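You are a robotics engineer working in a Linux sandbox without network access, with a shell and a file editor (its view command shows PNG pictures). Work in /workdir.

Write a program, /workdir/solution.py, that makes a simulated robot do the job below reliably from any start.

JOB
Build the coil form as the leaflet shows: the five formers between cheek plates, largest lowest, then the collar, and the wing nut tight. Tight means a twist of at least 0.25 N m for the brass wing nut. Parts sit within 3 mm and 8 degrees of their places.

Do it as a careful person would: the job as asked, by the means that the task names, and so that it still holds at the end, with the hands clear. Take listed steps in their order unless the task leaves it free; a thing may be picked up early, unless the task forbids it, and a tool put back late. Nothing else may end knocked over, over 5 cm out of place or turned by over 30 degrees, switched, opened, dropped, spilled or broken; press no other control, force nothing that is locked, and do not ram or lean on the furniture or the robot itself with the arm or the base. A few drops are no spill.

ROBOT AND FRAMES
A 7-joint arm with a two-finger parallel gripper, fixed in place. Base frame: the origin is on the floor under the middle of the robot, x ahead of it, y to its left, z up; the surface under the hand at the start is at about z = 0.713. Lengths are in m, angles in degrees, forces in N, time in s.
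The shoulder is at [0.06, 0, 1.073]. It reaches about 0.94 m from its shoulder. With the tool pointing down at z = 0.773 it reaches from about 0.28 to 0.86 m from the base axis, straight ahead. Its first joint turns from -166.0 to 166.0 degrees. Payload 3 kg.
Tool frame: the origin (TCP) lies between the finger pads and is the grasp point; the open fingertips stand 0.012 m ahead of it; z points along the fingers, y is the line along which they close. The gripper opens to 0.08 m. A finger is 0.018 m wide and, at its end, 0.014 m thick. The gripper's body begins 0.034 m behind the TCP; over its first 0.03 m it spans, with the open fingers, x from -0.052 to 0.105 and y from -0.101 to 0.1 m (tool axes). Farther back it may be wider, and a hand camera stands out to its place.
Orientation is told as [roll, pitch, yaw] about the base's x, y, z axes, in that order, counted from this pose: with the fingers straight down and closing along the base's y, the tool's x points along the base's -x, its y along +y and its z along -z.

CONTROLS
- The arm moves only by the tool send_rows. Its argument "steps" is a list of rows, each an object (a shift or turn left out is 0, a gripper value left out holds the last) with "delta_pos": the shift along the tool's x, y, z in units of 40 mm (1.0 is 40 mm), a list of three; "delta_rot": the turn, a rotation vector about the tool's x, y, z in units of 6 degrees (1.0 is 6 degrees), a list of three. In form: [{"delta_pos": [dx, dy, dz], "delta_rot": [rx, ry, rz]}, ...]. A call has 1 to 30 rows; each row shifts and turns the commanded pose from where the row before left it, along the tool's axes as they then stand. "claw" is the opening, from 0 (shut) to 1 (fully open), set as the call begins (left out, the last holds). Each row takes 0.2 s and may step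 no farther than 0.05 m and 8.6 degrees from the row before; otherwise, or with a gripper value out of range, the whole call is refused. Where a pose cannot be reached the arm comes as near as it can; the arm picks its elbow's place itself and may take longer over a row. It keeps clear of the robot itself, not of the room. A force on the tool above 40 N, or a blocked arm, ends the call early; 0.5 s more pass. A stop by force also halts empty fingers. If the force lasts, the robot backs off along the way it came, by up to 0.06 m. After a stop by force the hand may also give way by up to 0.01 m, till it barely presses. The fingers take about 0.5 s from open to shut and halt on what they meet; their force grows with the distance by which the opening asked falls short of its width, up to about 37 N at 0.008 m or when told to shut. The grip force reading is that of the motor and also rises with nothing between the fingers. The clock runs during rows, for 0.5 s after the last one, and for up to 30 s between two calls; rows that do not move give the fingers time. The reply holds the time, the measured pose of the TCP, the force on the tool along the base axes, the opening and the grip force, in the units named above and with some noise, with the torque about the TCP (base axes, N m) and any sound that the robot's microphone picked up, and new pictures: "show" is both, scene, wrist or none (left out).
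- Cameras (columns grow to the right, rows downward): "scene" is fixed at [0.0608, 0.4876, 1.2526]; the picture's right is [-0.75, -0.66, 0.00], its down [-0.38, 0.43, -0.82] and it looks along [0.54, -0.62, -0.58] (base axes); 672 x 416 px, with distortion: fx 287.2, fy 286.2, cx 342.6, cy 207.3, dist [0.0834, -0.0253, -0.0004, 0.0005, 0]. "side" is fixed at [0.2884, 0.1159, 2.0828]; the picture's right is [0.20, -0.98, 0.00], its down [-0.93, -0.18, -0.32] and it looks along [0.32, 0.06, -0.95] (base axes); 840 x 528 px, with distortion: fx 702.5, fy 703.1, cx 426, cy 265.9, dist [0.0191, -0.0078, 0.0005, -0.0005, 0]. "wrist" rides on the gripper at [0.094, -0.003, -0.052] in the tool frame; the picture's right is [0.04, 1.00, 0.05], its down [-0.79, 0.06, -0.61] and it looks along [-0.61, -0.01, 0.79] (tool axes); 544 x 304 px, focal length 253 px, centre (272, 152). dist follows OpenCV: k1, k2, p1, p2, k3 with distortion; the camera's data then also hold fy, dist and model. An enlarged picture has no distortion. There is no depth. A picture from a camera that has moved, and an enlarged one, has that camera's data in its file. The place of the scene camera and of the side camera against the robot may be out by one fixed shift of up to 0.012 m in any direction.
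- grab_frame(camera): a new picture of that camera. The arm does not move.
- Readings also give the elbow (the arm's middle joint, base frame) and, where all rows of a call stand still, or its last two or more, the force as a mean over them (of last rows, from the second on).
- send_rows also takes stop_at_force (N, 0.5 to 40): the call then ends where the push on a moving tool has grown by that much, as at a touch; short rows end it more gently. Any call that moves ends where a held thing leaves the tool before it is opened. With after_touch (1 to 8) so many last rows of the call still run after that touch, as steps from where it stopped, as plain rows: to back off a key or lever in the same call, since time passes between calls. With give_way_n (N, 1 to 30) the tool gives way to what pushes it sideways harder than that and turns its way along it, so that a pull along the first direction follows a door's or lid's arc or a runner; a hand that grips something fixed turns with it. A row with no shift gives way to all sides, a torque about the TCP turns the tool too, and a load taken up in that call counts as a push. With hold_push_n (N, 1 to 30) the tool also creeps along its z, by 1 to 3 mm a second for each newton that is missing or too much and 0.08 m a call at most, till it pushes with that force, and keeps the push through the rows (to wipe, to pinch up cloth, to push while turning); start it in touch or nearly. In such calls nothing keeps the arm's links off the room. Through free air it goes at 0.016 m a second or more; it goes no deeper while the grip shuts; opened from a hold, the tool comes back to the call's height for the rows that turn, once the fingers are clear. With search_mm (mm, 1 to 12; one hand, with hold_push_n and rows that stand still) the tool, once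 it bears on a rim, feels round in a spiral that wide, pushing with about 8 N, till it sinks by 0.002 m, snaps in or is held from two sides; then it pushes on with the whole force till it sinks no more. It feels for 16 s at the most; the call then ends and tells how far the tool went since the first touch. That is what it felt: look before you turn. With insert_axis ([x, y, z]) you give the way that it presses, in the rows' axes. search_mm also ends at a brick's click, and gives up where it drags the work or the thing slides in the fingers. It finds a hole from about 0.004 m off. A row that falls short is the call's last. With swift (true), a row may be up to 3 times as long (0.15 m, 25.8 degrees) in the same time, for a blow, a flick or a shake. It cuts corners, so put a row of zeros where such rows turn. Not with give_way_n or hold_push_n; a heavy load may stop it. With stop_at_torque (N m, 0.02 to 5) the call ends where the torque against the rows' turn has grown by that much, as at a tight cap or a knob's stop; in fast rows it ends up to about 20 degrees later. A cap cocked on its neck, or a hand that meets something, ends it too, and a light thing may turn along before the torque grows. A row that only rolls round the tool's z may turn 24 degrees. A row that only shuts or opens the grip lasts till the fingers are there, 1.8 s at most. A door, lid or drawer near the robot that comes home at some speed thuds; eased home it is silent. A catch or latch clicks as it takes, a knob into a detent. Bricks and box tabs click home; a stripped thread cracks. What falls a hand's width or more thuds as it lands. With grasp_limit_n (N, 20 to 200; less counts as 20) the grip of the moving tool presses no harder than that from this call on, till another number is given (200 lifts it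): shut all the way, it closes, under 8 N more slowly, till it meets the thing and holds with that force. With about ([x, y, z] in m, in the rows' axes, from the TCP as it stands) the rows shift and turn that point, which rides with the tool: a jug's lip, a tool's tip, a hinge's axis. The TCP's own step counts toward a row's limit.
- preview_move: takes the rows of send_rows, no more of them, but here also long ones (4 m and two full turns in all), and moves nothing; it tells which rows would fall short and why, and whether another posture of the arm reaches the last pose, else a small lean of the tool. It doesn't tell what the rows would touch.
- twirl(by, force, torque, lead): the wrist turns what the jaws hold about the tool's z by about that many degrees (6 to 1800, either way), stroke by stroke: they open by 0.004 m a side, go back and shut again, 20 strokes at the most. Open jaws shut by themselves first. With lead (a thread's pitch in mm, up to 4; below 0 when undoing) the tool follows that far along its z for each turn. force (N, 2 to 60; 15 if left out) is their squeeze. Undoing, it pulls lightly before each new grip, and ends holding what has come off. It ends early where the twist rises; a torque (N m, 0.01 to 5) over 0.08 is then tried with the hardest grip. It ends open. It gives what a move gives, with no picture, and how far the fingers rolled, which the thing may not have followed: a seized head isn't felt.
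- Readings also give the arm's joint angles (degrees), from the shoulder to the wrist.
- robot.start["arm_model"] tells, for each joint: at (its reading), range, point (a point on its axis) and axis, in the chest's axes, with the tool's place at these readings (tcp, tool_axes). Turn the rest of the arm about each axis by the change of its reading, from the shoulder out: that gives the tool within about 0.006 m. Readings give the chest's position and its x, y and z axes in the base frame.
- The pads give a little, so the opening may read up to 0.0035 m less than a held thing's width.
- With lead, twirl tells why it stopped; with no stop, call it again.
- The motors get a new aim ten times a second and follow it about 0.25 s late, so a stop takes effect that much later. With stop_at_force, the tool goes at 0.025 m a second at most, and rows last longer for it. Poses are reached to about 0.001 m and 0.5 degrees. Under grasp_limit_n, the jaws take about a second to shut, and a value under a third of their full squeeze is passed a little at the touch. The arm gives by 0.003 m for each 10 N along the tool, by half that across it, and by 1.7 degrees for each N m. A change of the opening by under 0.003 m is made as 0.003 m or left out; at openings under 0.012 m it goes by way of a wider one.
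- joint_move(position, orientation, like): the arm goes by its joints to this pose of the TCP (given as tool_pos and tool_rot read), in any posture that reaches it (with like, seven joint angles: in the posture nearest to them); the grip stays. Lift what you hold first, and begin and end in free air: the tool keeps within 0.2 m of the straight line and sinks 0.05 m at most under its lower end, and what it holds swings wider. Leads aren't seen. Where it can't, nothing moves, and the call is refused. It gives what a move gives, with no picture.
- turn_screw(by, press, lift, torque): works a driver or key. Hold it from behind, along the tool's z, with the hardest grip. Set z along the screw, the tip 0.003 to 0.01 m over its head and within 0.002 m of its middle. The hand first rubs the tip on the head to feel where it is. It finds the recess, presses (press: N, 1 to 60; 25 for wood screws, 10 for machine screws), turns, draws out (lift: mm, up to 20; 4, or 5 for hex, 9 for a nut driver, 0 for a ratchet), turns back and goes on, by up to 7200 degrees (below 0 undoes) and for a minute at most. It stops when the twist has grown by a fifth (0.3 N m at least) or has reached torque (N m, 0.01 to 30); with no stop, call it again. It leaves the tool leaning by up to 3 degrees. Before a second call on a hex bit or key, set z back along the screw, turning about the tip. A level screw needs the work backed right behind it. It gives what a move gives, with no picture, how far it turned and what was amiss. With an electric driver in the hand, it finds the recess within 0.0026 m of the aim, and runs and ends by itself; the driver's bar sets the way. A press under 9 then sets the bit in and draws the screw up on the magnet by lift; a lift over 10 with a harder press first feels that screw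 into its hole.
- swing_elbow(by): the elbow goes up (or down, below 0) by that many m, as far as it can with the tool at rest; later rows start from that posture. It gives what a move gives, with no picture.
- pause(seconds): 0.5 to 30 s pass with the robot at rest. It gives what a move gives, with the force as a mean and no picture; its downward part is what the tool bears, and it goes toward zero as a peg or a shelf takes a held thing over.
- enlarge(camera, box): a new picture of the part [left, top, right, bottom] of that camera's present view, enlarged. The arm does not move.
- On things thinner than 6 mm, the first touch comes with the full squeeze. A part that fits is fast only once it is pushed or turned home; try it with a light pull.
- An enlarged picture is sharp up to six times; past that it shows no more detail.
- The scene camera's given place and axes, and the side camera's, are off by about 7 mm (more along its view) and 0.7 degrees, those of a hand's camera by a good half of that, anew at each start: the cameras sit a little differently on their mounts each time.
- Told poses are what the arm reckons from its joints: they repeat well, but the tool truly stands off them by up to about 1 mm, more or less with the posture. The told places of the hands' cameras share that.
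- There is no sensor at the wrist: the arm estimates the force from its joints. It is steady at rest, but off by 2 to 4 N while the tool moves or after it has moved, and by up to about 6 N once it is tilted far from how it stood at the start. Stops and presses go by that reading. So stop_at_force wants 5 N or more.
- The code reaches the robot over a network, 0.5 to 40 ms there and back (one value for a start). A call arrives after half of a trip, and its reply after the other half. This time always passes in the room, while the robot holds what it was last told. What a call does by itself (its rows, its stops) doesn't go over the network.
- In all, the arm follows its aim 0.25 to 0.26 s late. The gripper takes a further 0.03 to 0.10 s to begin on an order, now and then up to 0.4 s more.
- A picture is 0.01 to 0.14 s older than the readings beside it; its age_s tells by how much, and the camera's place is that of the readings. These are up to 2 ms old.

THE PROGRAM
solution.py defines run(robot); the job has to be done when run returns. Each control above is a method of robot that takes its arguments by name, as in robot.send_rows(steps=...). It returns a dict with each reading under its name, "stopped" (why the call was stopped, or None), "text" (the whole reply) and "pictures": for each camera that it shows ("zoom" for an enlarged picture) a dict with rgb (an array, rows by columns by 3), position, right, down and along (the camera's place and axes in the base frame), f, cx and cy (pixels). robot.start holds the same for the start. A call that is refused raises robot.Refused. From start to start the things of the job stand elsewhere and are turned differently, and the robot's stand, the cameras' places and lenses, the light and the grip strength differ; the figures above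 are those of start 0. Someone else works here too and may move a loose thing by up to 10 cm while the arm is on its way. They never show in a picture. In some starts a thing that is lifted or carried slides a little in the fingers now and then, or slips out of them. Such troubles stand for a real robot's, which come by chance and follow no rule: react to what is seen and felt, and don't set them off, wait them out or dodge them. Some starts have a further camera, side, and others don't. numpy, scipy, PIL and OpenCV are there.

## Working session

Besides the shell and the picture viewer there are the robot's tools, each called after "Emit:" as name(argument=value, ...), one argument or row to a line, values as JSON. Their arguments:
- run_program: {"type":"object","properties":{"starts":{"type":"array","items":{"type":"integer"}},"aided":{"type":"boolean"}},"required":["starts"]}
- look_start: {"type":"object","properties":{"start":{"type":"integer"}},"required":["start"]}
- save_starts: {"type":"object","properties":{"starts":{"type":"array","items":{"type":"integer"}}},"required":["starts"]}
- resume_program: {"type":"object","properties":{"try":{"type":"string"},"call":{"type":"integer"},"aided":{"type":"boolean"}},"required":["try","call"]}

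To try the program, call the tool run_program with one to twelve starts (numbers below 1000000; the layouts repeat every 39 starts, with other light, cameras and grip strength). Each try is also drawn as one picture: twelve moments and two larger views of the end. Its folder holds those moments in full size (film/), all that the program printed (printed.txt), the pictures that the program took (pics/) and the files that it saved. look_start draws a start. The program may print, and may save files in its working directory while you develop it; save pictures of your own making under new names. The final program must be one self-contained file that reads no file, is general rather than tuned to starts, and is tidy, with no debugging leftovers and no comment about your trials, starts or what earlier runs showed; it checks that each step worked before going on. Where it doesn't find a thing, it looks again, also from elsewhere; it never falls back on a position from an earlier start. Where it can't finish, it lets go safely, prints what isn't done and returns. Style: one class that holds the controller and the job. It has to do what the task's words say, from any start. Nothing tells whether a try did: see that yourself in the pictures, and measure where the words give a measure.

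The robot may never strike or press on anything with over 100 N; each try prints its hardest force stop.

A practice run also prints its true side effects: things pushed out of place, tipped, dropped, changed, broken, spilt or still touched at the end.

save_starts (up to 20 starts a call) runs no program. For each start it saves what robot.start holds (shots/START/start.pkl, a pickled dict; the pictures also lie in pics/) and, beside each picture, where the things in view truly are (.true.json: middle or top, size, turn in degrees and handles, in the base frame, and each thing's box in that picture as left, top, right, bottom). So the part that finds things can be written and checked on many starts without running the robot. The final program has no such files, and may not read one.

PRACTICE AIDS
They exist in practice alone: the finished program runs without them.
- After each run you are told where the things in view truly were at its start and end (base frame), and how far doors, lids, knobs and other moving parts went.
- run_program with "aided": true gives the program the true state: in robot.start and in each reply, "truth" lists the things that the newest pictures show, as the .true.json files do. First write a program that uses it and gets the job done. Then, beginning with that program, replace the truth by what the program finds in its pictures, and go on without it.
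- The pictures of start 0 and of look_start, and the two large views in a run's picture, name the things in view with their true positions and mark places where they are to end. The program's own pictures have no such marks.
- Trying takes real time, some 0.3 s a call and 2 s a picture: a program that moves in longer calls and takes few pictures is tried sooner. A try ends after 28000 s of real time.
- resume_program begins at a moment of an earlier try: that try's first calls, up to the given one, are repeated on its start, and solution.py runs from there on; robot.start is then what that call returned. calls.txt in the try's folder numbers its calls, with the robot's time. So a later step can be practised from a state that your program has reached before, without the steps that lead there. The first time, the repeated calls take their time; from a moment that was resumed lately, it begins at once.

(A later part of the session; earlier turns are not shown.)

```bash
cd /workdir && cat src/a_geometry.py
```

```text
"""Builds the coil form: plates and formers on the arbor, then the collar and the wing nut."""
import collections
import functools
import itertools

import cv2
import numpy as np
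from scipy.optimize import least_squares
from scipy.spatial import ConvexHull
from scipy.spatial.transform import Rotation

MM = 0.001
UP = np.array([0.0, 0.0, 1.0])


# ---------------------------------------------------------------- poses, as 4 x 4 matrices

def frame(axes=np.eye(3), origin=(0, 0, 0)):
    pose = np.eye(4)
    pose[:3, :3], pose[:3, 3] = axes, origin
    return pose


def shift(x=0.0, y=0.0, z=0.0):
    return frame(origin=(x, y, z))


def turn(x=0.0, y=0.0, z=0.0):
    """A turn by a rotation vector in degrees."""
    return frame(cv2.Rodrigues(np.radians([float(x), float(y), float(z)]))[0])


def inverse(pose):
    return np.linalg.inv(pose)


def carry(pose, points):
    return np.asarray(points) @ pose[:3, :3].T + pose[:3, 3]


def rotation_vector(pose):
    return Rotation.from_matrix(pose[:3, :3]).as_rotvec(degrees=True)


def yaw_of(pose):
    return np.degrees(np.arctan2(-pose[0, 1], pose[1, 1]))


def tilt_of(pose):
    return np.degrees(np.arccos(np.clip(pose[2, 2], -1, 1)))


def spun(pose, degrees):
    """The pose turned about the vertical through its own origin."""
    return frame((turn(z=degrees) @ pose)[:3, :3], pose[:3, 3])


def upright(pose, z=None):
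    """The pose without its tilt, and at another height if one is given."""
    return shift(*pose[:2, 3], pose[2, 3] if z is None else z) @ turn(z=yaw_of(pose))


def apart(a, b):
    """Level distance between two poses."""
    return np.hypot(*(a[:2, 3] - b[:2, 3]))


def unit(vectors):
    return vectors / np.maximum(np.linalg.norm(vectors, axis=-1, keepdims=True), 1e-12)


# ---------------------------------------------------------------- shapes

def outline(length, width, radius, z):
    """The corners of a level rectangle with rounded corners."""
    arc = np.linspace(0, np.pi / 2, 9 if radius else 1)
    corners = []
    for quarter, (sx, sy) in enumerate([(1, 1), (-1, 1), (-1, -1), (1, -1)]):
        for angle in arc + quarter * np.pi / 2:
            corners.append((sx * (length / 2 - radius) + radius * np.cos(angle),
                            sy * (width / 2 - radius) + radius * np.sin(angle), z))
    return np.array(corners)


def circle(diameter, z):
    return outline(diameter, diameter, diameter / 2, z)


def box(x, y, z):
    return np.array(list(itertools.product(x, y, z)), float)


def faces_of(corners):
    """The planes that bound the convex hull of some corners."""
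    return np.unique(ConvexHull(corners).equations.round(7), axis=0)


def build_shape(solids, rims, scale, spacing):
    """A union of convex solids, given by their corners in mm, with rims drawn on level faces.

    Each sample of its edges holds a point, the piece of edge it stands for and the normals
    of the two faces that meet there. A rim comes with 1 if it faces up and -1 if down.
    """
    solids = [np.vstack(corners) * MM * scale for corners in solids]
    lines = []
    for corners in solids:
        hull = ConvexHull(corners)
        for face, (triangle, neighbours) in enumerate(zip(hull.simplices, hull.neighbors)):
            for k, other in enumerate(neighbours):
                first, second = hull.equations[[face, other], :3]
                if other > face and first @ second < 0.9999:
                    lines.append((*corners[np.delete(triangle, k)], first, second))
    for rim, facing in rims:
        rim = rim * MM * scale
        lines += [(a, b, facing * UP, 0 * UP) for a, b in zip(rim, np.roll(rim, 1, 0))]
    edges = []
    for a, b, first, second in lines:
        count = int(np.ceil(np.linalg.norm(b - a) / (spacing * MM * scale) - 1e-6))
        edges += [(a + (b - a) * (k + 0.5) / count, (b - a) / count, first, second)
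                  for k in range(count)]
    corners = np.vstack(solids)
    return {"edges": np.array(edges), "solids": [faces_of(c) for c in solids],
            "corners": corners, "width": 2 * np.linalg.norm(corners[:, :2], axis=1).max()}


def hidden(faces, points, eye, margin):
    """Which points a convex solid, grown by a margin, hides from the eye."""
    near = points @ faces[:, :3].T + faces[:, 3] - margin
    slope = near - (faces[:, :3] @ eye + faces[:, 3] - margin)
    crossing = near / np.where(slope == 0, 1e-12, slope)
    enters = np.where(slope >= 0, crossing, 0).max(1)
    leaves = np.where(slope < 0, crossing, 1).min(1)
    return np.maximum(enters, 0) < np.minimum(leaves, 1)


def seen_edges(shape, pose, eye, covers=()):
    """The outline and the creases that the eye sees: points and pieces, in the shape's frame."""
    points, pieces, first, second = shape["edges"].transpose(1, 0, 2)
    local_eye = carry(inverse(pose), eye)
    sight = local_eye - points
    one, two = (first * sight).sum(1) > 0, (second * sight).sum(1) > 0
    drawn = (one != two) | (one & ((first * second).sum(1) < 0.85))
    points, pieces = points[drawn], pieces[drawn]
    seen = np.ones(len(points), bool)
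    for faces in shape["solids"]:
        seen &= ~hidden(faces, points, local_eye, -0.03 * MM)
    for cover, place in covers:
        back = inverse(place)
        for faces in cover["solids"]:
            seen &= ~hidden(faces, carry(back @ pose, points), carry(back, eye), 0.7 * MM)
    return points[seen], pieces[seen]


# ---------------------------------------------------------------- pictures

def make_view(picture):
    """A picture together with the pose of its camera as told."""
    axes = np.column_stack([picture["right"], picture["down"], picture["along"]])
    told = frame(Rotation.from_matrix(axes).as_matrix(), picture["position"])
    image = cv2.GaussianBlur(np.asarray(picture["rgb"], np.float32), (0, 0), 0.7)
    return dict(picture, told=told, camera=told, image=image, covers=[])


def project(view, points):
    local = (np.asarray(points) - view["camera"][:3, 3]) @ view["camera"][:3, :3]
    depth = np.maximum(local[..., 2], 1e-3)
    x, y = local[..., 0] / depth, local[..., 1] / depth
    if "dist" in view:
        square = np.minimum(x * x + y * y, 2.5)
        gain = 1 + view["dist"][0] * square + view["dist"][1] * square ** 2
        x, y = x * gain, y * gain
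    return np.stack([view["cx"] - 0.5 + view["f"] * x,
                     view["cy"] - 0.5 + view.get("fy", view["f"]) * y], -1)


def in_picture(view, pixels, border=3):
    rows, columns = view["image"].shape[:2]
    return ((pixels >= border) & (pixels < [columns - border, rows - border])).all(-1)


def sample(view, pixels):
    pixels = pixels.astype(np.float32)
    return cv2.remap(view["image"], pixels[..., 0], pixels[..., 1], cv2.INTER_LINEAR,
                     borderMode=cv2.BORDER_REPLICATE)


def trace(view, shape, pose, reach):
    """Looks across each expected edge, as far as reach, for the edge in the picture.

    Returns the shape's points, where they were found, the edges' normals, the size of a
    pixel there, how clear each find is (0 to 1) and the length it stands for.
    """
    points, pieces = seen_edges(shape, pose, view["camera"][:3, 3], view["covers"])
    inside = in_picture(view, project(view, carry(pose, points)))
    points, pieces = points[inside], pieces[inside]
    if len(points) < 2:
        return None
    pixels = project(view, carry(pose, points))
    along = project(view, carry(pose, points + pieces)) - pixels
    size = carry(inverse(view["camera"]) @ pose, points)[:, 2] / view["f"]
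    length = np.linalg.norm(along, axis=1) * size
    along = unit(along)
    normal = along[:, ::-1] * [-1, 1]
    span = np.maximum(reach / size, 1.5)[:, None]
    steps = np.arange(-np.ceil(span.max()) - 2, np.ceil(span.max()) + 2.1, 0.5)
    line = pixels[:, None] + steps[:, None] * normal[:, None]
    profile = np.mean([sample(view, line + k * along[:, None]) for k in (-3, -1.5, 0, 1.5, 3)], 0)
    slope = np.linalg.norm(profile[:, 2:] - profile[:, :-2], axis=2)
    before, peak, after, steps = slope[:, :-2], slope[:, 1:-1], slope[:, 2:], steps[2:-2]
    clear = ((peak > before) & (peak >= after) & (abs(steps) <= span)) * peak ** 2 / (peak ** 2 + 16)
    best = np.arange(len(points)), (clear * np.exp(-(steps / span) ** 2)).argmax(1)
    offset = steps + 0.25 * (before - after) / np.minimum(before - 2 * peak + after, -1e-6)
    found = pixels + np.where(clear > 0, offset, 0)[best][:, None] * normal
    return points, found, normal, size, clear[best], length


def adjust(sightings, values, reaches, prior):
    """Varies the values till the (view, shape, pose) triples they give lie on the edges seen."""
    for reach in np.multiply(reaches, MM):
        traces = [trace(*sighting, reach) for sighting in sightings(values)]

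        def misfit(trial):
            errors = [prior(trial)]
            for (view, _, pose), edge in zip(sightings(trial), traces):
                if edge is not None:
                    points, found, normal, size, clear, length = edge
                    off = ((project(view, carry(pose, points)) - found) * normal).sum(1) * size
                    off /= np.maximum(reach / 4, size / 3)
                    errors.append(np.sign(off) * np.sqrt(np.log1p(off ** 2) * clear * length / (4 * MM)))
            return np.concatenate(errors)

        values = least_squares(misfit, values, max_nfev=6).x
    return values
```

```bash
cd /workdir && cat src/b_vision.py
```

```text
def edge_field(image, faintest):
    """The direction of the colour edge at each pixel, as a doubled angle; faint edges count less."""
    across = cv2.Sobel(image, cv2.CV_32F, 1, 0, scale=1 / 8)
    down = cv2.Sobel(image, cv2.CV_32F, 0, 1, scale=1 / 8)
    xx, yy, xy = [cv2.GaussianBlur((a * b).sum(2), (0, 0), 1.0)
                  for a, b in [(across, across), (down, down), (across, down)]]
    grain = faintest * (1 + np.median(xx + yy))
    return np.dstack([yy - xx, -2 * xy]) / (xx + yy + grain)[..., None]


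def doubled(pieces):
    """Pieces of edge as doubled angles, keeping their lengths."""
    x, y = pieces.T
    return np.column_stack([x * x - y * y, 2 * x * y]) / np.maximum(np.hypot(x, y), 1e-12)[:, None]


def agreement(shape, pose, views):
    """How well the edges in the pictures bear out a shape at this pose, from 0 to 1."""
    agreed, expected = 0.0, 1e-9
    for view in views:
        if "field" not in view:
            view["field"] = edge_field(view["image"], 0.05)
        points, pieces = seen_edges(shape, pose, view["camera"][:3, 3], view["covers"])
        pixels = project(view, carry(pose, points))
        inside = in_picture(view, pixels)
        along = doubled(project(view, carry(pose, points + pieces)) - pixels)[inside]
        columns, rows = np.rint(pixels[inside]).astype(int).T
        agreed += (view["field"][rows, columns] * along).sum()
        expected += np.linalg.norm(along, axis=1).sum()
    return agreed / max(expected, 150)


def coloured(image, colour):
    """Where a picture has a colour, given as a range of hue and a range of saturation."""
    hue, saturation, _ = cv2.split(cv2.cvtColor(image / 255, cv2.COLOR_RGB2HSV))
    hue_from, hue_to, palest, richest = colour
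    return ((hue - hue_from) % 360 <= hue_to - hue_from) & (saturation >= palest) & (saturation <= richest)


def inward(shape, points):
    """Points of a shape's edges, drawn in to where its own colour shows."""
    return points * [0.75, 0.75, 0.5] + UP * np.median(shape["corners"][:, 2]) / 2


def match(shape, pose, view, half, yaws, step, count=1):
    """Slides and spins a shape over a level square round a pose; gives the best (score, pose)."""
    overhead = pose[:3, 3] + 100 * UP
    top = seen_edges(shape, pose, overhead)[0]
    level = np.median(carry(pose, top)[:, 2])
    top = top[np.linalg.norm(top[:, :2], axis=1) > 0.17 * shape["width"]]
    eye = view["camera"][:3, 3] if half < 0.05 else overhead
    rim, span = int((shape["width"] / 2 + 0.012) / step), int(half / step)
    ticks = np.arange(-rim - span, rim + span + 1) * step
    x, y = np.meshgrid(ticks + pose[0, 3], ticks + pose[1, 3])
    pixels = project(view, np.dstack([x, y, np.full_like(x, level)]))
    blur = 0.35 * step * view["f"] / np.linalg.norm(view["camera"][:3, 3] - pose[:3, 3])
    plan = sample({"image": cv2.GaussianBlur(view["image"], (0, 0), blur)}, pixels)
    field = np.dstack([edge_field(plan, 0.3 if step < MM else 2), coloured(plan, shape["colour"]) - 1.0])
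    field = np.where(in_picture(view, pixels)[..., None], field, [0, 0, -0.5]).astype(np.float32)

    def flat(points):
        cast = eye + (points - eye) * ((level - eye[2]) / (points[:, 2:] - eye[2]))
        return (cast - pose[:3, 3])[:, :2] / step + rim

    scores = []
    for yaw in yaws:
        placed = spun(pose, yaw)
        points, pieces = seen_edges(shape, placed, eye)
        cells = flat(carry(placed, points))
        along = doubled(flat(carry(placed, points + pieces)) - cells)
        used = (abs(carry(placed, points)[:, 2] - level) < 0.017) & (abs(cells - rim) < rim).all(1)
        cells, along = cells[used], along[used]
        face = flat(carry(placed, inward(shape, top))).clip(0, 2 * rim)
        template = np.zeros((2 * rim + 1, 2 * rim + 1, 3), np.float32)
        np.add.at(template[..., :2], tuple(np.rint(cells).astype(int).T[::-1]),
                  along / np.linalg.norm(along, axis=1).sum())
        np.add.at(template[..., 2], tuple(np.rint(face).astype(int).T[::-1]), 0.5 / len(face))
        scores.append(cv2.matchTemplate(field, template, cv2.TM_CCORR))
    best, which, places = np.max(scores, 0), np.argmax(scores, 0), []
    for _ in range(count):
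        row, column = np.unravel_index(best.argmax(), best.shape)
        offset = shift((column - span) * step, (row - span) * step)
        places.append((best[row, column], offset @ spun(pose, yaws[which[row, column]])))
        cv2.circle(best, (int(column), int(row)), int(shape["width"] / 4 / step), -1, -1)
    return places


def nudged(pose, values):
    """The pose shifted (mm) and turned about its origin (degrees), in the base's axes."""
    return frame((turn(*values[3:6]) @ pose)[:3, :3], pose[:3, 3] + values[:3] * MM)


def fit(shape, pose, views, tilt=0.1, height=8.0, reaches=(3, 1.5, 0.8, 0.5)):
    """Refines a pose whose tilt (degrees) and height (mm) are about that unsure."""
    unsure = np.array([20, 20, height, tilt, tilt, 20])
    values = adjust(lambda v: [(view, shape, nudged(pose, v)) for view in views],
                    np.zeros(6), reaches, lambda v: v / unsure)
    pose = nudged(pose, values)
    return agreement(shape, pose, views), pose


def colour_share(shape, pose, view):
    """How much of a part's face, between its outline and its hole, shows the part's colour."""
    points = seen_edges(shape, pose, view["camera"][:3, 3], view["covers"])[0]
    points = points[np.linalg.norm(points[:, :2], axis=1) > 0.19 * shape["width"]]
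    pixels = project(view, carry(pose, inward(shape, points)))
    pixels = pixels[None, in_picture(view, pixels)]
    return coloured(sample(view, pixels), shape["colour"]).mean() if pixels.size else 0.0


def locate(shape, pose, views, half, yaws):
    """Finds a part near a pose, at that height and tilt unless others fit clearly better."""
    likeness, matched = match(shape, pose, views[0], half, yaws, 0.0007)[0]
    if likeness < 0.15:
        return 0.0, pose
    pose = max((fit(shape, start, views[:1], tilt=0.03, height=0.03) for start in (matched, pose)),
               key=lambda found: found[0])[1]
    score = agreement(shape, pose, views)
    for tilt in (0.03, 15):
        freer = fit(shape, pose, views, tilt, reaches=(5, 3, 1.5, 0.8, 0.5))
        if freer[0] > score + 0.04 + 0.008 * max(0.0, min(20, tilt_of(freer[1])) - tilt_of(pose)):
            score, pose = freer
    if score > 0.5 and colour_share(shape, pose, views[0]) < 0.3:
        return 0.0, pose
    return score, pose


# ---------------------------------------------------------------- the kit, in mm at its usual size

SLABS = {  # length, width, radius of the corners, thickness
    "cheek plate": (108, 56, 16.3, 5),
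    "red former": (92, 44, 19.2, 14),
    "yellow former": (82, 40, 17.3, 14),
    "green former": (72, 36, 15.2, 14),
    "blue former": (62, 32, 13.2, 14),
    "white former": (52, 28, 11.2, 14),
}
PLATE, *FORMERS = SLABS
COLLAR, NUT, ARBOR = "collar", "wing nut", "arbor"
ORDER = [kind for former in FORMERS for kind in (PLATE, former)] + [PLATE, COLLAR, NUT]
COLOURS = {  # hue from, hue to, least and most saturation
    PLATE: (-25, 36, 0.12, 1), "red former": (-18, 20, 0.35, 1), "yellow former": (30, 72, 0.25, 1),
    "green former": (90, 170, 0.18, 1), "blue former": (185, 245, 0.25, 1),
    "white former": (0, 360, 0, 0.55), COLLAR: (0, 360, 0, 0.55), NUT: (12, 70, 0.25, 1),
    ARBOR: (95, 205, 0.07, 0.75),
}
FLANGE_TOP, SHOULDER, STUD_TOP = 30, 126.4, 148.8  # heights on the arbor
BOARD_TOP, BATTEN_TOP = 9, 19  # heights over the bench at which the parts are laid out
RESTS = [(0, 0), (13, 0), (0, 90)]  # how a former or the collar can lie: height over its board and tilt
NUT_RESTS = [(0, 0), (90, 17), (90, -17), (124, 0), (180, 0)]  # how the nut can lie: tilt and roll
WING = [(7, 1.7), (12.5, 3), (19.6, 9.6), (22.5, 13.8), (21.4, 19.4), (19, 22), (13.4, 21), (7, 11.3)]


@functools.cache
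def kit_shapes(scale):
    """The shape of each thing: x runs along it and the origin is the middle of its underside."""
    shapes = {}
    for kind, (length, width, radius, height) in SLABS.items():
        body = [outline(length, width, radius, z) for z in (0, height)]
        hole = [(outline(16.6, 10.6, 0, height), 1), (outline(16.6, 10.6, 0, 0), -1)]
        shapes[kind] = build_shape([body], hole, scale, 2)
    shapes[COLLAR] = build_shape([[circle(32, 0.4), circle(32, 10.2), circle(30.4, 11)]],
                                 [(circle(10.3, 11), 1), (circle(10.3, 0.4), -1)], scale, 1.6)
    wings = [[(side * x, y, z) for x, z in WING for y in (-1.8, 1.8)] for side in (1, -1)]
    shapes[NUT] = build_shape([[circle(17.8, 0.2), circle(17.8, 12)]] + wings,
                              [(circle(8.9, 12), 1), (circle(8.9, 0.2), -1)], scale, 1.2)
    shapes[ARBOR] = build_shape([
        [outline(143.7 + 6 * np.cos(a), 103.7 + 6 * np.cos(a), 0, 12.6 + side * (6 + 3 * np.sin(a)))
         for a in np.radians([0, 30, 60, 90]) for side in (1, -1)],
        [circle(43.8, 21.6), circle(43.8, FLANGE_TOP - 0.7), circle(42.3, FLANGE_TOP)],
        [outline(16, 10, 0, FLANGE_TOP), outline(16, 10, 0, SHOULDER), outline(10.6, 5.4, 0, 129.4)],
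        [circle(8, SHOULDER), circle(8, STUD_TOP - 1.3), circle(6.1, STUD_TOP)]], [], scale, 2)
    return {kind: dict(shape, colour=COLOURS[kind]) for kind, shape in shapes.items()}


# ---------------------------------------------------------------- the hand, in mm in the tool's frame

DOWN = frame(np.diag([1.0, -1.0, -1.0]))  # fingers down, the camera towards x


@functools.cache
def hand_shape(opening):
    """Fingers at an opening in whole mm, then body, cable box, camera, its bracket and wrist."""
    solids = []
    for side in (1, -1):
        def across(near, far):
            return side * (opening / 2 + near), side * (opening / 2 + far)
        solids += [[box((-9, 9), across(0, 14), (-6.5, 12))],
                   [box((-10.5, 10.5), across(7, 15), (-6.5,)),
                    box((-10.5, 10.5), across(10, 26.5), (-27, -36))]]
    solids += [[box((-21, 21), (-105, 105), (-33,)), box((-33, 33), (-108, 108), (-90, -104))],
               [box((-56, -20), (-40, 40), (-54, -104))],
               [box((72, 125), (-35, 35), (-33, -95))],
               [box((20, 110), (-20, 20), (-80, -104))],
               [circle(116, -100), circle(116, -290)]]
    return build_shape(solids, [], 1, 8)


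def hand_pose(heading, lean=0.0, roll=0.0):
    """The camera's side faces the heading; lean lifts the camera, roll lifts a finger."""
    return turn(z=heading) @ turn(x=roll) @ turn(y=-lean) @ DOWN


def tip_depth(lean):
    """How far the fingers' lowest corner lies under the tool's origin."""
    return 0.012 * np.cos(np.radians(lean)) + 0.009 * abs(np.sin(np.radians(lean)))


def gap(one, others):
    """The least distance from a (shape, pose) to other such pairs; below 0 where they overlap."""
    least = 1.0
    for other in others:
        for (shape, pose), (solid, place) in [(one, other), (other, one)]:
            points = carry(inverse(place) @ pose, shape["edges"][:, 0])
            for faces in solid["solids"]:
                least = min(least, (points @ faces[:, :3].T + faces[:, 3]).max(1).min())
    return least


def lowest(shape, pose):
    return carry(pose, shape["corners"])[:, 2].min()


def posture(pose, shoulder):
    """With the elbow up: the arm's stretch, and the wrist's swivel, bend and twist in degrees."""
    upper, lower, crank, offset, hand = 0.3266, 0.3928, np.radians(12.1), 0.088, 0.207
    x, y, z = pose[:3, :3].T
    twist = np.radians(np.arange(-225, 135, 2.0))[:, None]
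    outward, hinge = y * np.sin(twist) - x * np.cos(twist), x * np.sin(twist) + y * np.cos(twist)
    wrist = pose[:3, 3] - hand * z - offset * outward - shoulder
    stretch, ahead = np.linalg.norm(wrist, axis=1), unit(wrist * [1, 1, 0])
    fold = np.arccos(np.minimum(1, (stretch ** 2 + lower ** 2 - upper ** 2) / (2 * stretch * lower)))
    pitch = (np.arcsin(wrist[:, 2] / stretch) - fold - crank)[:, None]
    forearm = ahead * np.cos(pitch) + UP * np.sin(pitch)
    swivel = np.arccos((ahead[:, 0] * hinge[:, 1] - ahead[:, 1] * hinge[:, 0]).clip(-1, 1))
    best = (30 * abs((hinge * forearm).sum(1)) + swivel).argmin()
    bend = np.arctan2(forearm[best] @ outward[best], forearm[best] @ z)
    return stretch[best], *np.degrees([swivel[best], bend, twist[best, 0]])
```

```bash
cd /workdir && sed -n 1,480p src/c_job.py
```

```text
STATIONS = [  # to view the arbor from: heading, lean, roll; place beyond, beside and over the stud
    (180, 5, 0, -0.04, 0, 0.15), (180, 0, 0, -0.03, 0.1, 0.11), (180, 0, 0, -0.03, -0.1, 0.11),
    (180, 0, -25, -0.02, -0.07, 0.06), (180, 0, 25, -0.02, 0.07, 0.06), (180, 25, 0, 0, 0, 0.05),
    (180, -15, 0, -0.08, 0, 0.04), (270, 0, 0, 0, 0, 0.07), (180, 0, 0, 0, 0, 0.07),
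    (90, 25, 0, 0, 0, 0.05), (90, 0, 0, 0, 0, 0.07), (10, 0, 0, 0, 0, 0.07)]
ATTEMPTS = 18  # at each step
START_TWIST = -115  # the wrist's twist at the start of a stroke on the nut
LEAD = 1.25 * MM  # how far the nut goes down in one turn
TIGHT = 0.45  # N m; well over what is asked, since the torque reads roughly


class CoilFormBuilder:
    """Moves the arm, finds the kit with the hand's camera and stacks it on the arbor.

    A step that does not work raises RuntimeError, and the part is then tried afresh.
    """

    def __init__(self, robot):
        self.robot = robot
        self.troubles = RuntimeError, robot.Refused
        self.reading = robot.start
        self.aim = self.tool()
        self.shoulder = np.add(robot.start["chest position"], robot.start["arm_model"]["point"][1])
        self.lens = make_view(robot.start["pictures"]["wrist"])
        self.bracket = inverse(self.aim) @ self.lens["told"]  # the camera in the tool, as told
        self.mount = np.eye(4)  # by how much it truly sits off that
        self.closeup = None  # the latest close picture of a part
        self.overview = None  # the edges in the latest picture of a part's surroundings
        self.bench = self.shoulder[2] - 0.36  # a first guess at its height
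        self.scale = 1.0
        self.shapes = kit_shapes(self.scale)
        self.arbor = None
        self.loose = []  # the parts still lying about, each with its kind and pose
        self.last_seen = {}  # where to begin looking for a kind of part that has gone
        self.barred = []  # poses of the tool at which a grip has just gone wrong
        self.stack = []  # the kinds on the arbor, lowest first
        self.astray = False  # whether a part has left the hand and not been seen since
        self.nut_height = None  # of the nut's underside, once it is on the stud
        self.held = None  # the part in the hand; its "grip" is its pose in the tool's frame

    # ------------------------------------------------------------ moving

    def tool(self):
        axes = Rotation.from_euler("xyz", self.reading["tool_rot"], degrees=True).as_matrix()
        return frame(axes @ np.diag([-1, 1, -1]), self.reading["tool_pos"])

    def bearing(self, pose):
        x, y = pose[:2, 3] - self.shoulder[:2]
        return np.degrees(np.arctan2(y, x))

    def strain(self, *poses):
        """0 for easy poses, rising towards the arm's limits; from 1 on they are out of reach."""
        worst = 0.0
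        for pose in poses:
            stretch, swivel, bend, twist = posture(pose, self.shoulder)
            twist = abs(twist + 45) + swivel * np.clip((20 - bend) / 20, 0, 1)
            worst = max(worst, (stretch - 0.685) / 0.03, (0.3 - stretch) / 0.07, (swivel - 70) / 35,
                        min(0.8, (24 - bend) / 20), (-10 - bend) / 15, (twist - 140) / 20)
            # The leaflet stands behind the arbor, so the wrist had best not reach far beyond that.
            wrist = (pose @ shift(z=-0.2) - self.arbor)[:3, 3]
            worst = max(worst, min(0.95, carry(turn(z=-self.bearing(self.arbor)), wrist)[0] / 0.1 - 0.8))
        return worst

    def rows(self, start, goal, stride, swing):
        """Rows from pose to pose that keep within reach and turn the way the wrist can go."""
        first, last = posture(start, self.shoulder), posture(goal, self.shoulder)
        able = self.bearing(goal) - self.bearing(start) - last[3] + first[3]
        if apart(start, goal) < 0.1 and abs(yaw_of(goal @ inverse(start))) < 20:
            able = 0
        spin = able + (yaw_of(goal) - yaw_of(start) - able + 180) % 360 - 180
        rest = rotation_vector(inverse(spun(start, spin)) @ goal)
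        ends = np.array([start[:3, 3], goal[:3, 3]]) - self.shoulder
        nearest = min(0.38, *np.hypot(ends[:, 0], ends[:, 1]))

        def on_the_way(share):
            point = ends[0] + share * (ends[1] - ends[0])
            point[:2] *= max(1, nearest / np.hypot(*point[:2]))
            pose = frame((spun(start, spin * share) @ turn(*rest * share))[:3, :3], point + self.shoulder)
            return self.drawn_in(pose, max(0.707, first[0], last[0]) + 0.001)

        least = max(np.linalg.norm(ends[1] - ends[0]) / stride, (abs(spin) + np.linalg.norm(rest)) / swing)
        for count in itertools.count(int(least) + 1):
            poses = [on_the_way(share) for share in np.linspace(0, 1, count + 1)]
            steps = [inverse(before) @ after for before, after in zip(poses, poses[1:])]
            if max(np.linalg.norm(step[:3, 3]) for step in steps) < 0.045:
                return [{"delta_pos": (step[:3, 3] / 0.04).tolist(),
                         "delta_rot": (rotation_vector(step) / 6).tolist()} for step in steps]

    def advance(self, *goals, stride=0.035, swing=8.0, **options):
        """Goes through the poses in turn; False if a touch or a twist ended the move early."""
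        rows = []
        for start, goal in zip((self.aim,) + goals, goals):
            rows += self.rows(start, goal, stride, swing) + [{}]
        for first in range(0, len(rows), 30):
            self.reading = self.robot.send_rows(steps=rows[first:first + 30], **options)
            if self.reading["stopped"]:
                break
        miss = inverse(goals[-1]) @ self.tool()
        arrived = not self.reading["stopped"]
        if arrived:
            self.aim = goals[-1] @ frame(turn(*rotation_vector(miss) / 4)[:3, :3], miss[:3, 3] / 4)
        else:
            self.aim = self.tool()
        if self.held and self.reading["grip_width"] < self.held["width"] - 0.006:
            raise RuntimeError(f"the {self.held['kind']} slipped out of the fingers")
        if arrived and (np.linalg.norm(miss[:3, 3]) > 0.008 or tilt_of(miss) > 3):
            self.aim = self.tool()
            raise RuntimeError("the arm fell short of its aim")
        return arrived

    def move(self, *goals, **options):
        if not self.advance(*goals, **options):
            raise RuntimeError(f"the arm was stopped: {self.reading['stopped']}")

    def settle(self, goal):
        """Goes to a nearby pose as exactly as the arm can."""
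        for _ in range(5):
            self.move(goal)
            miss = inverse(goal) @ self.tool()
            if apart(goal, self.tool()) < 0.5 * MM and np.linalg.norm(rotation_vector(miss)) < 0.5:
                return

    def touch(self, goal, force=7.0):
        """Goes slowly towards a pose, the slower the nearer it is; True if something was met."""
        stride = np.clip(np.linalg.norm((goal - self.aim)[:3, 3]) / 8, 0.0025, 0.005)
        return not self.advance(goal, stride=stride, stop_at_force=force)

    def raised(self, pose):
        """The pose, lifted so that the hand and what it holds pass over the arbor."""
        if self.arbor is None:
            return pose
        bottom = lowest(hand_shape(80), pose)
        if self.held:
            bottom = min(bottom, lowest(self.shapes[self.held["kind"]], pose @ self.held["grip"]))
        return shift(z=max(0, self.on_arbor(STUD_TOP)[2, 3] + 0.025 - bottom)) @ pose

    def beside(self, pose, ahead, left):
        """The pose shifted away from the robot and to the left, as the robot sees it."""
        return shift(*carry(turn(z=self.bearing(pose)), [ahead, left, 0])) @ pose

    def drawn_in(self, pose, stretch=0.707):
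        """The pose, brought nearer as far as the arm's length asks."""
        while posture(pose, self.shoulder)[0] > stretch:
            pose = self.beside(pose, -0.002, 0)
        return pose

    def travel(self, goal, **options):
        """Goes up and across to over a pose, and keeps the elbow high."""
        self.move(self.raised(self.aim), self.raised(goal), **options)
        if abs(self.reading["joint angles"][2]) > 25:
            self.reading = self.robot.swing_elbow(by=0.2)

    def jaws(self, opening):
        self.reading = self.robot.send_rows(steps=[{}] * 3, claw=float(np.clip(opening / 0.08, 0, 1)))

    # ------------------------------------------------------------ looking

    def look(self, points=None, margin=0.0):
        """A picture from the hand's camera, enlarged round some points if they are given."""
        if points is None:
            picture = self.robot.grab_frame(camera="wrist")["pictures"]["wrist"]
        else:
            size = np.array(self.lens["image"].shape[1::-1], float)
            spread = box((-margin, margin), (-margin, margin), (0,))
            pixels = project(dict(self.lens, camera=self.tool() @ self.bracket @ self.mount),
                             (points[:, None] + spread).reshape(-1, 3)).clip(0, size)
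            half = size / 2 * np.clip((np.ptp(pixels, axis=0) / size).max(), 1 / 6, 1)
            middle = ((pixels.min(0) + pixels.max(0)) / 2).clip(half, size - half)
            bounds = np.concatenate([middle - half, middle + half]).tolist()
            picture = self.robot.enlarge(camera="wrist", box=bounds)["pictures"]["zoom"]
        view = make_view(picture)
        view["camera"] = view["told"] @ self.mount
        fingers = hand_shape(round(self.reading["grip_width"] / MM))["solids"][:4]
        view["covers"] = [({"solids": fingers}, self.tool())]
        return view

    def look_at(self, kind, pose, margin):
        view = self.look(carry(pose, self.shapes[kind]["corners"]), margin)
        view["covers"] += [(self.shapes[ARBOR], self.arbor)] + self.stacked()
        return view

    def plumb(self, seen, expected):
        """A pose just seen, moved along the line of sight till it is over or under the one expected."""
        eye = self.tool() @ self.bracket @ self.mount
        return shift(*(seen - eye)[:3, 3] * (apart(eye, expected) / apart(eye, seen) - 1)) @ seen

    def overlook(self, spot):
        """Takes the camera to where it has a good view of a spot and its surroundings."""
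        poses = []
        for lean, distance in itertools.product((15, 8, 0, -10), (0.33, 0.4)):
            pose = hand_pose(self.bearing(spot) + 180, lean)
            pose[:3, 3] = spot[:3, 3] - carry(pose @ self.bracket, [0, 0, distance])
            poses.append(self.raised(pose))
        pose = self.drawn_in(min(poses, key=lambda pose: max(0.5, self.strain(pose))))
        self.travel(pose, **({} if self.held else {"claw": 1.0}))

    def on_arbor(self, height):
        return self.arbor @ shift(z=height * MM * self.scale)

    def seat(self, index):
        """Where the part with this number in the order belongs."""
        below = sum(self.shapes[kind]["corners"][:, 2].max() for kind in ORDER[:index])
        return self.on_arbor(FLANGE_TOP) @ shift(z=below)

    def stacked(self):
        """The shapes and poses of what lies on the arbor under the nut."""
        return [(self.shapes[kind], self.seat(index)) for index, kind in enumerate(self.stack) if kind != NUT]

    # ------------------------------------------------------------ the arbor

    def spot_arbor(self, guess, half, heights=(0,)):
        """Looks round a guess for the arbor's base, or for its top plate; gives its pose or None."""
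        kind, mark = ARBOR, np.eye(4)
        if self.stack:
            kind = PLATE
            mark = inverse(self.arbor) @ self.seat(min(10, (len(self.stack) - 1) // 2 * 2))
        wide, best = self.look(), (0.56, None)
        places = [place for z in heights for place in
                  match(self.shapes[kind], shift(z=z) @ guess @ mark, wide, half, range(-90, 90, 5), 0.0025, 3)]
        for score, pose in sorted(places, key=lambda place: -place[0])[:4]:
            if score > 0.22 and best[0] < 0.72:
                pose = pose @ inverse(mark)
                score, pose = fit(self.shapes[ARBOR], pose, [self.view_base(pose, 0.025)],
                                  height=50, reaches=(10, 6, 4, 2, 1))
                best = max(best, (score, upright(pose)), key=lambda found: found[0])
        return best[1]

    def view_base(self, arbor, margin):
        return self.view_arbor(arbor, outline(150, 110, 0, 20), margin)

    def view_stud(self, margin):
        return self.view_arbor(self.arbor, box((-8, 8), (-8, 8), (110, STUD_TOP)), margin)

    def view_arbor(self, arbor, corners, margin):
        """A close picture of a part of the arbor, knowing what hides it."""
        view = self.look(carry(arbor, corners * MM * self.scale), margin)
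        view["covers"] += [(shape, arbor @ inverse(self.arbor) @ seat) for shape, seat in self.stacked()]
        if self.held:
            view["covers"].append((self.shapes[self.held["kind"]], self.tool() @ self.held["grip"]))
        return view

    def find_arbor(self):
        """Looks along the bench from high up till the arbor is seen."""
        here = self.bearing(self.aim)
        bearings = sorted(range(-60, 121, 30), key=lambda bearing: abs(bearing - here) + abs(bearing - 30))
        for radius, bearing in itertools.product((0.47, 0.6), bearings):
            outward = shift(*self.shoulder[:2], self.bench) @ turn(z=bearing)
            self.travel(outward @ shift(radius, 0, 0.34) @ hand_pose(180, 5), claw=1.0)
            pose = self.spot_arbor(outward @ shift(radius + 0.12), 0.3, np.arange(-2, 3) * 0.022)
            if pose is not None:
                return pose
        raise RuntimeError("the arbor was not found")

    def calibrate(self):
        """Views the arbor from all round, to learn its place, the kit's size and how the camera sits."""
        self.mount, self.scale, self.shapes = np.eye(4), 1.0, kit_shapes(1.0)
        first = self.find_arbor()
        whole, corners = self.shapes[ARBOR], outline(0.15, 0.11, 0, 0.02)
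        unsure = np.array([4, 4, 6, 0.5, 0.5, 0.5, 200, 200, 10, 20, 6])
        expected = np.r_[np.zeros(8), (self.bench - first[2, 3]) / MM, 0, 0]
        sightings, views = [], []

        def prior(values):
            return (values - expected) / unsure

        def adopt(values):
            self.mount, self.scale = nudged(np.eye(4), values[:6]), 1 + values[10] / 100
            self.arbor = nudged(first, np.r_[values[6:9], 0, 0, values[9]])
            return self.arbor @ frame(np.eye(3) * self.scale)

        def discord(values):
            sized = adopt(values)
            return np.ravel([carry(inverse(told @ self.mount) @ sized, corners) - self.scale * seen
                             for told, seen in sightings])

        def reconcile(pose):
            told = self.tool() @ self.bracket
            sightings.append((told, carry(inverse(told @ self.mount) @ pose, corners * self.scale) / self.scale))
            values = least_squares(lambda v: np.r_[discord(v) / 0.005, prior(v)], expected).x
            if abs(discord(values)).max() > 0.014:
                raise RuntimeError("the arbor moved while it was being measured")
            self.shapes = kit_shapes(self.scale)
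            return values

        def outlines(values, shape=whole):
            sized = adopt(values)
            return [(dict(view, camera=view["told"] @ self.mount), shape, sized) for view in views]

        values, misses = reconcile(first), 0
        for heading, lean, roll, *offset in STATIONS:
            top = shift(*self.on_arbor(STUD_TOP)[:3, 3]) @ turn(z=self.bearing(self.arbor))
            station = self.drawn_in(self.raised(top @ shift(*offset) @ hand_pose(heading, lean, roll)))
            if self.strain(station) < 1:
                self.travel(station)
                pose = self.spot_arbor(self.arbor, 0.045)
                misses = misses + 1 if pose is None else 0
                if misses > 1:
                    raise RuntimeError("the arbor was lost from view while it was being measured")
                if pose is not None:
                    values = reconcile(pose)
                    views += [self.view_base(self.arbor, 0.01), self.view_stud(0.012)]
        values = adjust(outlines, values, (5, 3, 1.5), prior)
        # The light shifts the rounded edges of the base, so that in the end they count for less.
        crisp = dict(whole, edges=whole["edges"].copy())
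        crisp["edges"][np.hypot(*whole["edges"][:, 0, :2].T) > 0.03, 1] /= 6
        values = adjust(lambda v: outlines(v, crisp), values, (3, 1.5, 0.8, 0.5), prior)
        scores = [agreement(shape, pose, [view]) for view, shape, pose in outlines(values)]
        self.shapes = kit_shapes(self.scale)
        if np.percentile(scores[::2], 25) < 0.55:
            raise RuntimeError("the arbor could not be measured")

    def refind_arbor(self):
        """Looks for an arbor that no longer stands where it stood."""
        for side in (0.16, -0.16, 0):
            self.overlook(self.beside(self.arbor, 0, side))
            pose = self.spot_arbor(self.arbor, 0.14)
            if pose is not None:
                self.arbor = upright(pose, self.arbor[2, 3])
                return
        raise RuntimeError("the arbor is not where it was")

    def check_arbor(self, stance):
        """Measures the arbor from both sides of a stance, a pose of the tool in the arbor's frame."""
        stations = [self.drawn_in(self.raised(self.arbor @ stance @ shift(y=y))) for y in (0.08, -0.08)]
        views = []
        for station in sorted(stations, key=lambda pose: apart(pose, self.aim)):
            self.travel(station)
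            views += [self.view_base(self.arbor, 0.008), self.view_stud(0.008)]
        score, pose = fit(self.shapes[ARBOR], self.arbor, views, tilt=0.003, height=0.03)
        if min(score, agreement(self.shapes[ARBOR], pose, views[2:]) + 0.15) < 0.47:
            self.refind_arbor()
            raise RuntimeError("the arbor was not seen where it stood")
        self.arbor = upright(pose)

    # ------------------------------------------------------------ the loose parts

    def inspect(self, kind, pose, half=0.012, spin=12, earlier=()):
        """Takes a close look at a part expected near a pose; gives its exact pose or None."""
        self.closeup = self.look_at(kind, pose, half)
        yaws = [0] if kind == COLLAR else range(-spin, spin + 1, 3)
        score, pose = locate(self.shapes[kind], pose, [self.closeup, *earlier], half, yaws)
        if kind == COLLAR:
            pose = pose @ turn(z=-yaw_of(pose))
        clear = score > (0.54 if kind == NUT else 0.64)
        return pose if clear and lowest(self.shapes[kind], pose) > self.arbor[2, 3] - 0.008 else None

    def candidates(self, kind, spot, view, height, tilt):
        """Likely poses of a kind of part round a spot, the likeliest first."""
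        shape = self.shapes[kind]
        height += BATTEN_TOP if kind == PLATE else BOARD_TOP
        level = shift(*spot[:2, 3], self.on_arbor(height)[2, 3])
        if kind == NUT:
            places = self.scan_for_nut(level)
        else:
            resting = level @ shift(z=-lowest(shape, turn(x=tilt))) @ turn(x=tilt) if tilt else level
            yaws = [0] if kind == COLLAR and not tilt else range(0, 180, 5)
            places = match(shape, resting, view, 0.24, yaws, 0.0015, 12)
        return [pose for score, pose in sorted(places, key=lambda place: -place[0]) if score > 0.3]

    def scan_for_nut(self, level):
        """Looks for the nut, however it lies, in enlarged pictures round a pose: (score, pose) pairs."""
        shape, places = self.shapes[NUT], []
        for x, y in itertools.product((-0.096, 0, 0.096), repeat=2):
            tile = shift(x, y) @ level
            close = self.look(tile[None, :3, 3], 0.07)
            for tilt, roll in NUT_RESTS:
                resting = turn(x=tilt) @ turn(z=roll)
                resting = tile @ shift(z=-lowest(shape, resting)) @ resting
                yaws = range(0, 360 if tilt % 180 else 180, 10)
                places += [(*place, close) for place in match(shape, resting, close, 0.049, yaws, 0.001, 2)]
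        places.sort(key=lambda place: -place[0])
        return [locate(shape, pose, [close], 0.008, range(-9, 10, 3)) for _, pose, close in places[:8]]

    def missing(self):
        """The kinds of the parts that are still needed but whose places are not known."""
        needed = collections.Counter(ORDER[len(self.stack):])
        return needed - collections.Counter(thing["kind"] for thing in self.loose)

    def vacant(self, kind, pose):
        """Whether a part could lie there without floating or cutting into a known thing."""
        return (lowest(self.shapes[kind], pose) < self.arbor[2, 3] + 0.035 and apart(pose, self.arbor) > 0.03
                and all(apart(pose, thing["pose"]) > 0.03 for thing in self.known(kind))
                and gap((self.shapes[kind], pose), self.obstacles(pose)) > -0.0035)

    def survey(self, spot, wanted):
        """Checks the things known round a spot, and looks there for a kind of part and its company."""
        self.overlook(spot)
        view = self.look()
        view["covers"] += self.stacked()
        self.overview = dict(view, image=np.linalg.norm(edge_field(view["image"], 10), axis=2))

        def doubtful(kind, pose):
            return (apart(pose, spot) < 0.25 and in_picture(view, project(view, pose[:3, 3]), 40)
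                    and agreement(self.shapes[kind], pose, [view]) < 0.3)

        if doubtful(ARBOR, self.arbor):
            pose = self.spot_arbor(self.arbor, 0.14)
            if pose is not None:
                self.arbor = upright(pose, self.arbor[2, 3])
        kinds = {PLATE} if wanted == PLATE else set(ORDER) - {PLATE}
        for thing in [thing for thing in self.loose if doubtful(thing["kind"], thing["pose"])]:
            if not self.confirm(thing):
                kinds.add(thing["kind"])
        for rest, kind in itertools.product(RESTS, [kind for kind in self.missing() if kind in kinds]):
            may_lie_oddly = kind not in (PLATE, NUT) and (kind == wanted or kind in self.last_seen)
            if self.missing()[kind] and (rest == RESTS[0] or may_lie_oddly):
                self.sift(kind, self.candidates(kind, spot, view, *rest))

    def sift(self, kind, candidates):
        """Takes a close look at the best candidates for a kind of part, and notes the true ones."""
        misses = 0
        for rough in candidates:
            if self.missing()[kind] and misses < 4 and self.vacant(kind, rough):
                pose = self.inspect(kind, rough)
                if pose is not None and self.vacant(kind, pose):
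                    self.loose.append({"kind": kind, "pose": pose})
                else:
                    misses += 1

    def confirm(self, thing, earlier=()):
        """Measures a known part anew, and forgets it if it is not there."""
        pose = self.inspect(thing["kind"], thing["pose"], earlier=earlier)
        if pose is None:
            self.forget(thing)
        else:
            thing["pose"] = pose
        return pose is not None

    def forget(self, thing):
        self.loose = [other for other in self.loose if other is not thing]
        self.last_seen[thing["kind"]] = thing["pose"]

    def search(self, kind, count):
        """Looks for parts of a kind, first where they are likeliest, till so many are known."""
        side = 1 if kind == PLATE else -1
        likeliest = self.last_seen.get(kind, self.beside(self.arbor, -0.07, 0.255 * side))
        spots = [self.beside(self.arbor, ahead, aside * side)
                 for ahead in (-0.16, 0.08) for aside in (0.36, 0.12, -0.12, -0.36)]
        for spot in [likeliest] + sorted(spots, key=lambda spot: apart(spot, likeliest)):
            if len(self.known(kind)) < count:
                self.survey(upright(spot, self.arbor[2, 3]), kind)

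    def known(self, kind):
        return [thing for thing in self.loose if thing["kind"] == kind]

    def obstacles(self, pose, but=None):
        """The things near a pose that the hand has to keep off."""
        things = [(self.shapes[thing["kind"]], thing["pose"]) for thing in self.loose if thing is not but]
        things += [(self.shapes[ARBOR], self.arbor)] + self.stacked()[::2]
        return [(shape, place) for shape, place in things if apart(place, pose) < 0.17 + shape["width"] / 2]

    # ------------------------------------------------------------ gripping

    def laid_out(self, kind, pose):
        """Whether a part lies level and as high as it does on its board or its battens."""
        usual = self.on_arbor(BATTEN_TOP if kind == PLATE else BOARD_TOP)
        return tilt_of(pose) < 3 and abs((pose - usual)[2, 3]) < 0.003

    def grips(self, kind, pose):
        """Ways to hold a part, as (cost, pose of the tool in the part's frame, width held)."""
        size, rolls, laid_out = MM * self.scale, {0: 0}, self.laid_out(kind, pose)
        tips = 0.0015 if laid_out and kind != NUT else 0.0025  # their height over the part's underside
        if kind in SLABS:
            length, width, radius, _ = np.multiply(SLABS[kind], size)
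            flat = length / 2 - radius - 0.009
            ways = [(abs(lean - 20) / 60 + max(0.0, back - flat) * 60, end, back, lean)
                    for end in (0, 180) for lean in range(-10, 41, 10)
                    for back in (0.004, 0.4 * flat, 0.7 * flat, flat, flat + 0.006)]
        elif kind == COLLAR:
            width = 32 * size
            ways = [(abs(lean - 10) / 60, end, 0.002, lean) for end in range(0, 360, 20) for lean in (0, 10, 25)]
        else:
            width, ways = 18 * size, [(0, end, 0, 0) for end in (0, 180)]
        if kind == PLATE:
            tips = -0.0065 if laid_out else 0.0003
        if kind == PLATE and abs(pose[2, 1]) > 0.07:
            # At a leaning plate one finger goes as deep as its low edge, the other down to the board.
            step = max(0.0, self.on_arbor(BOARD_TOP)[2, 3] - lowest(self.shapes[kind], pose))
```

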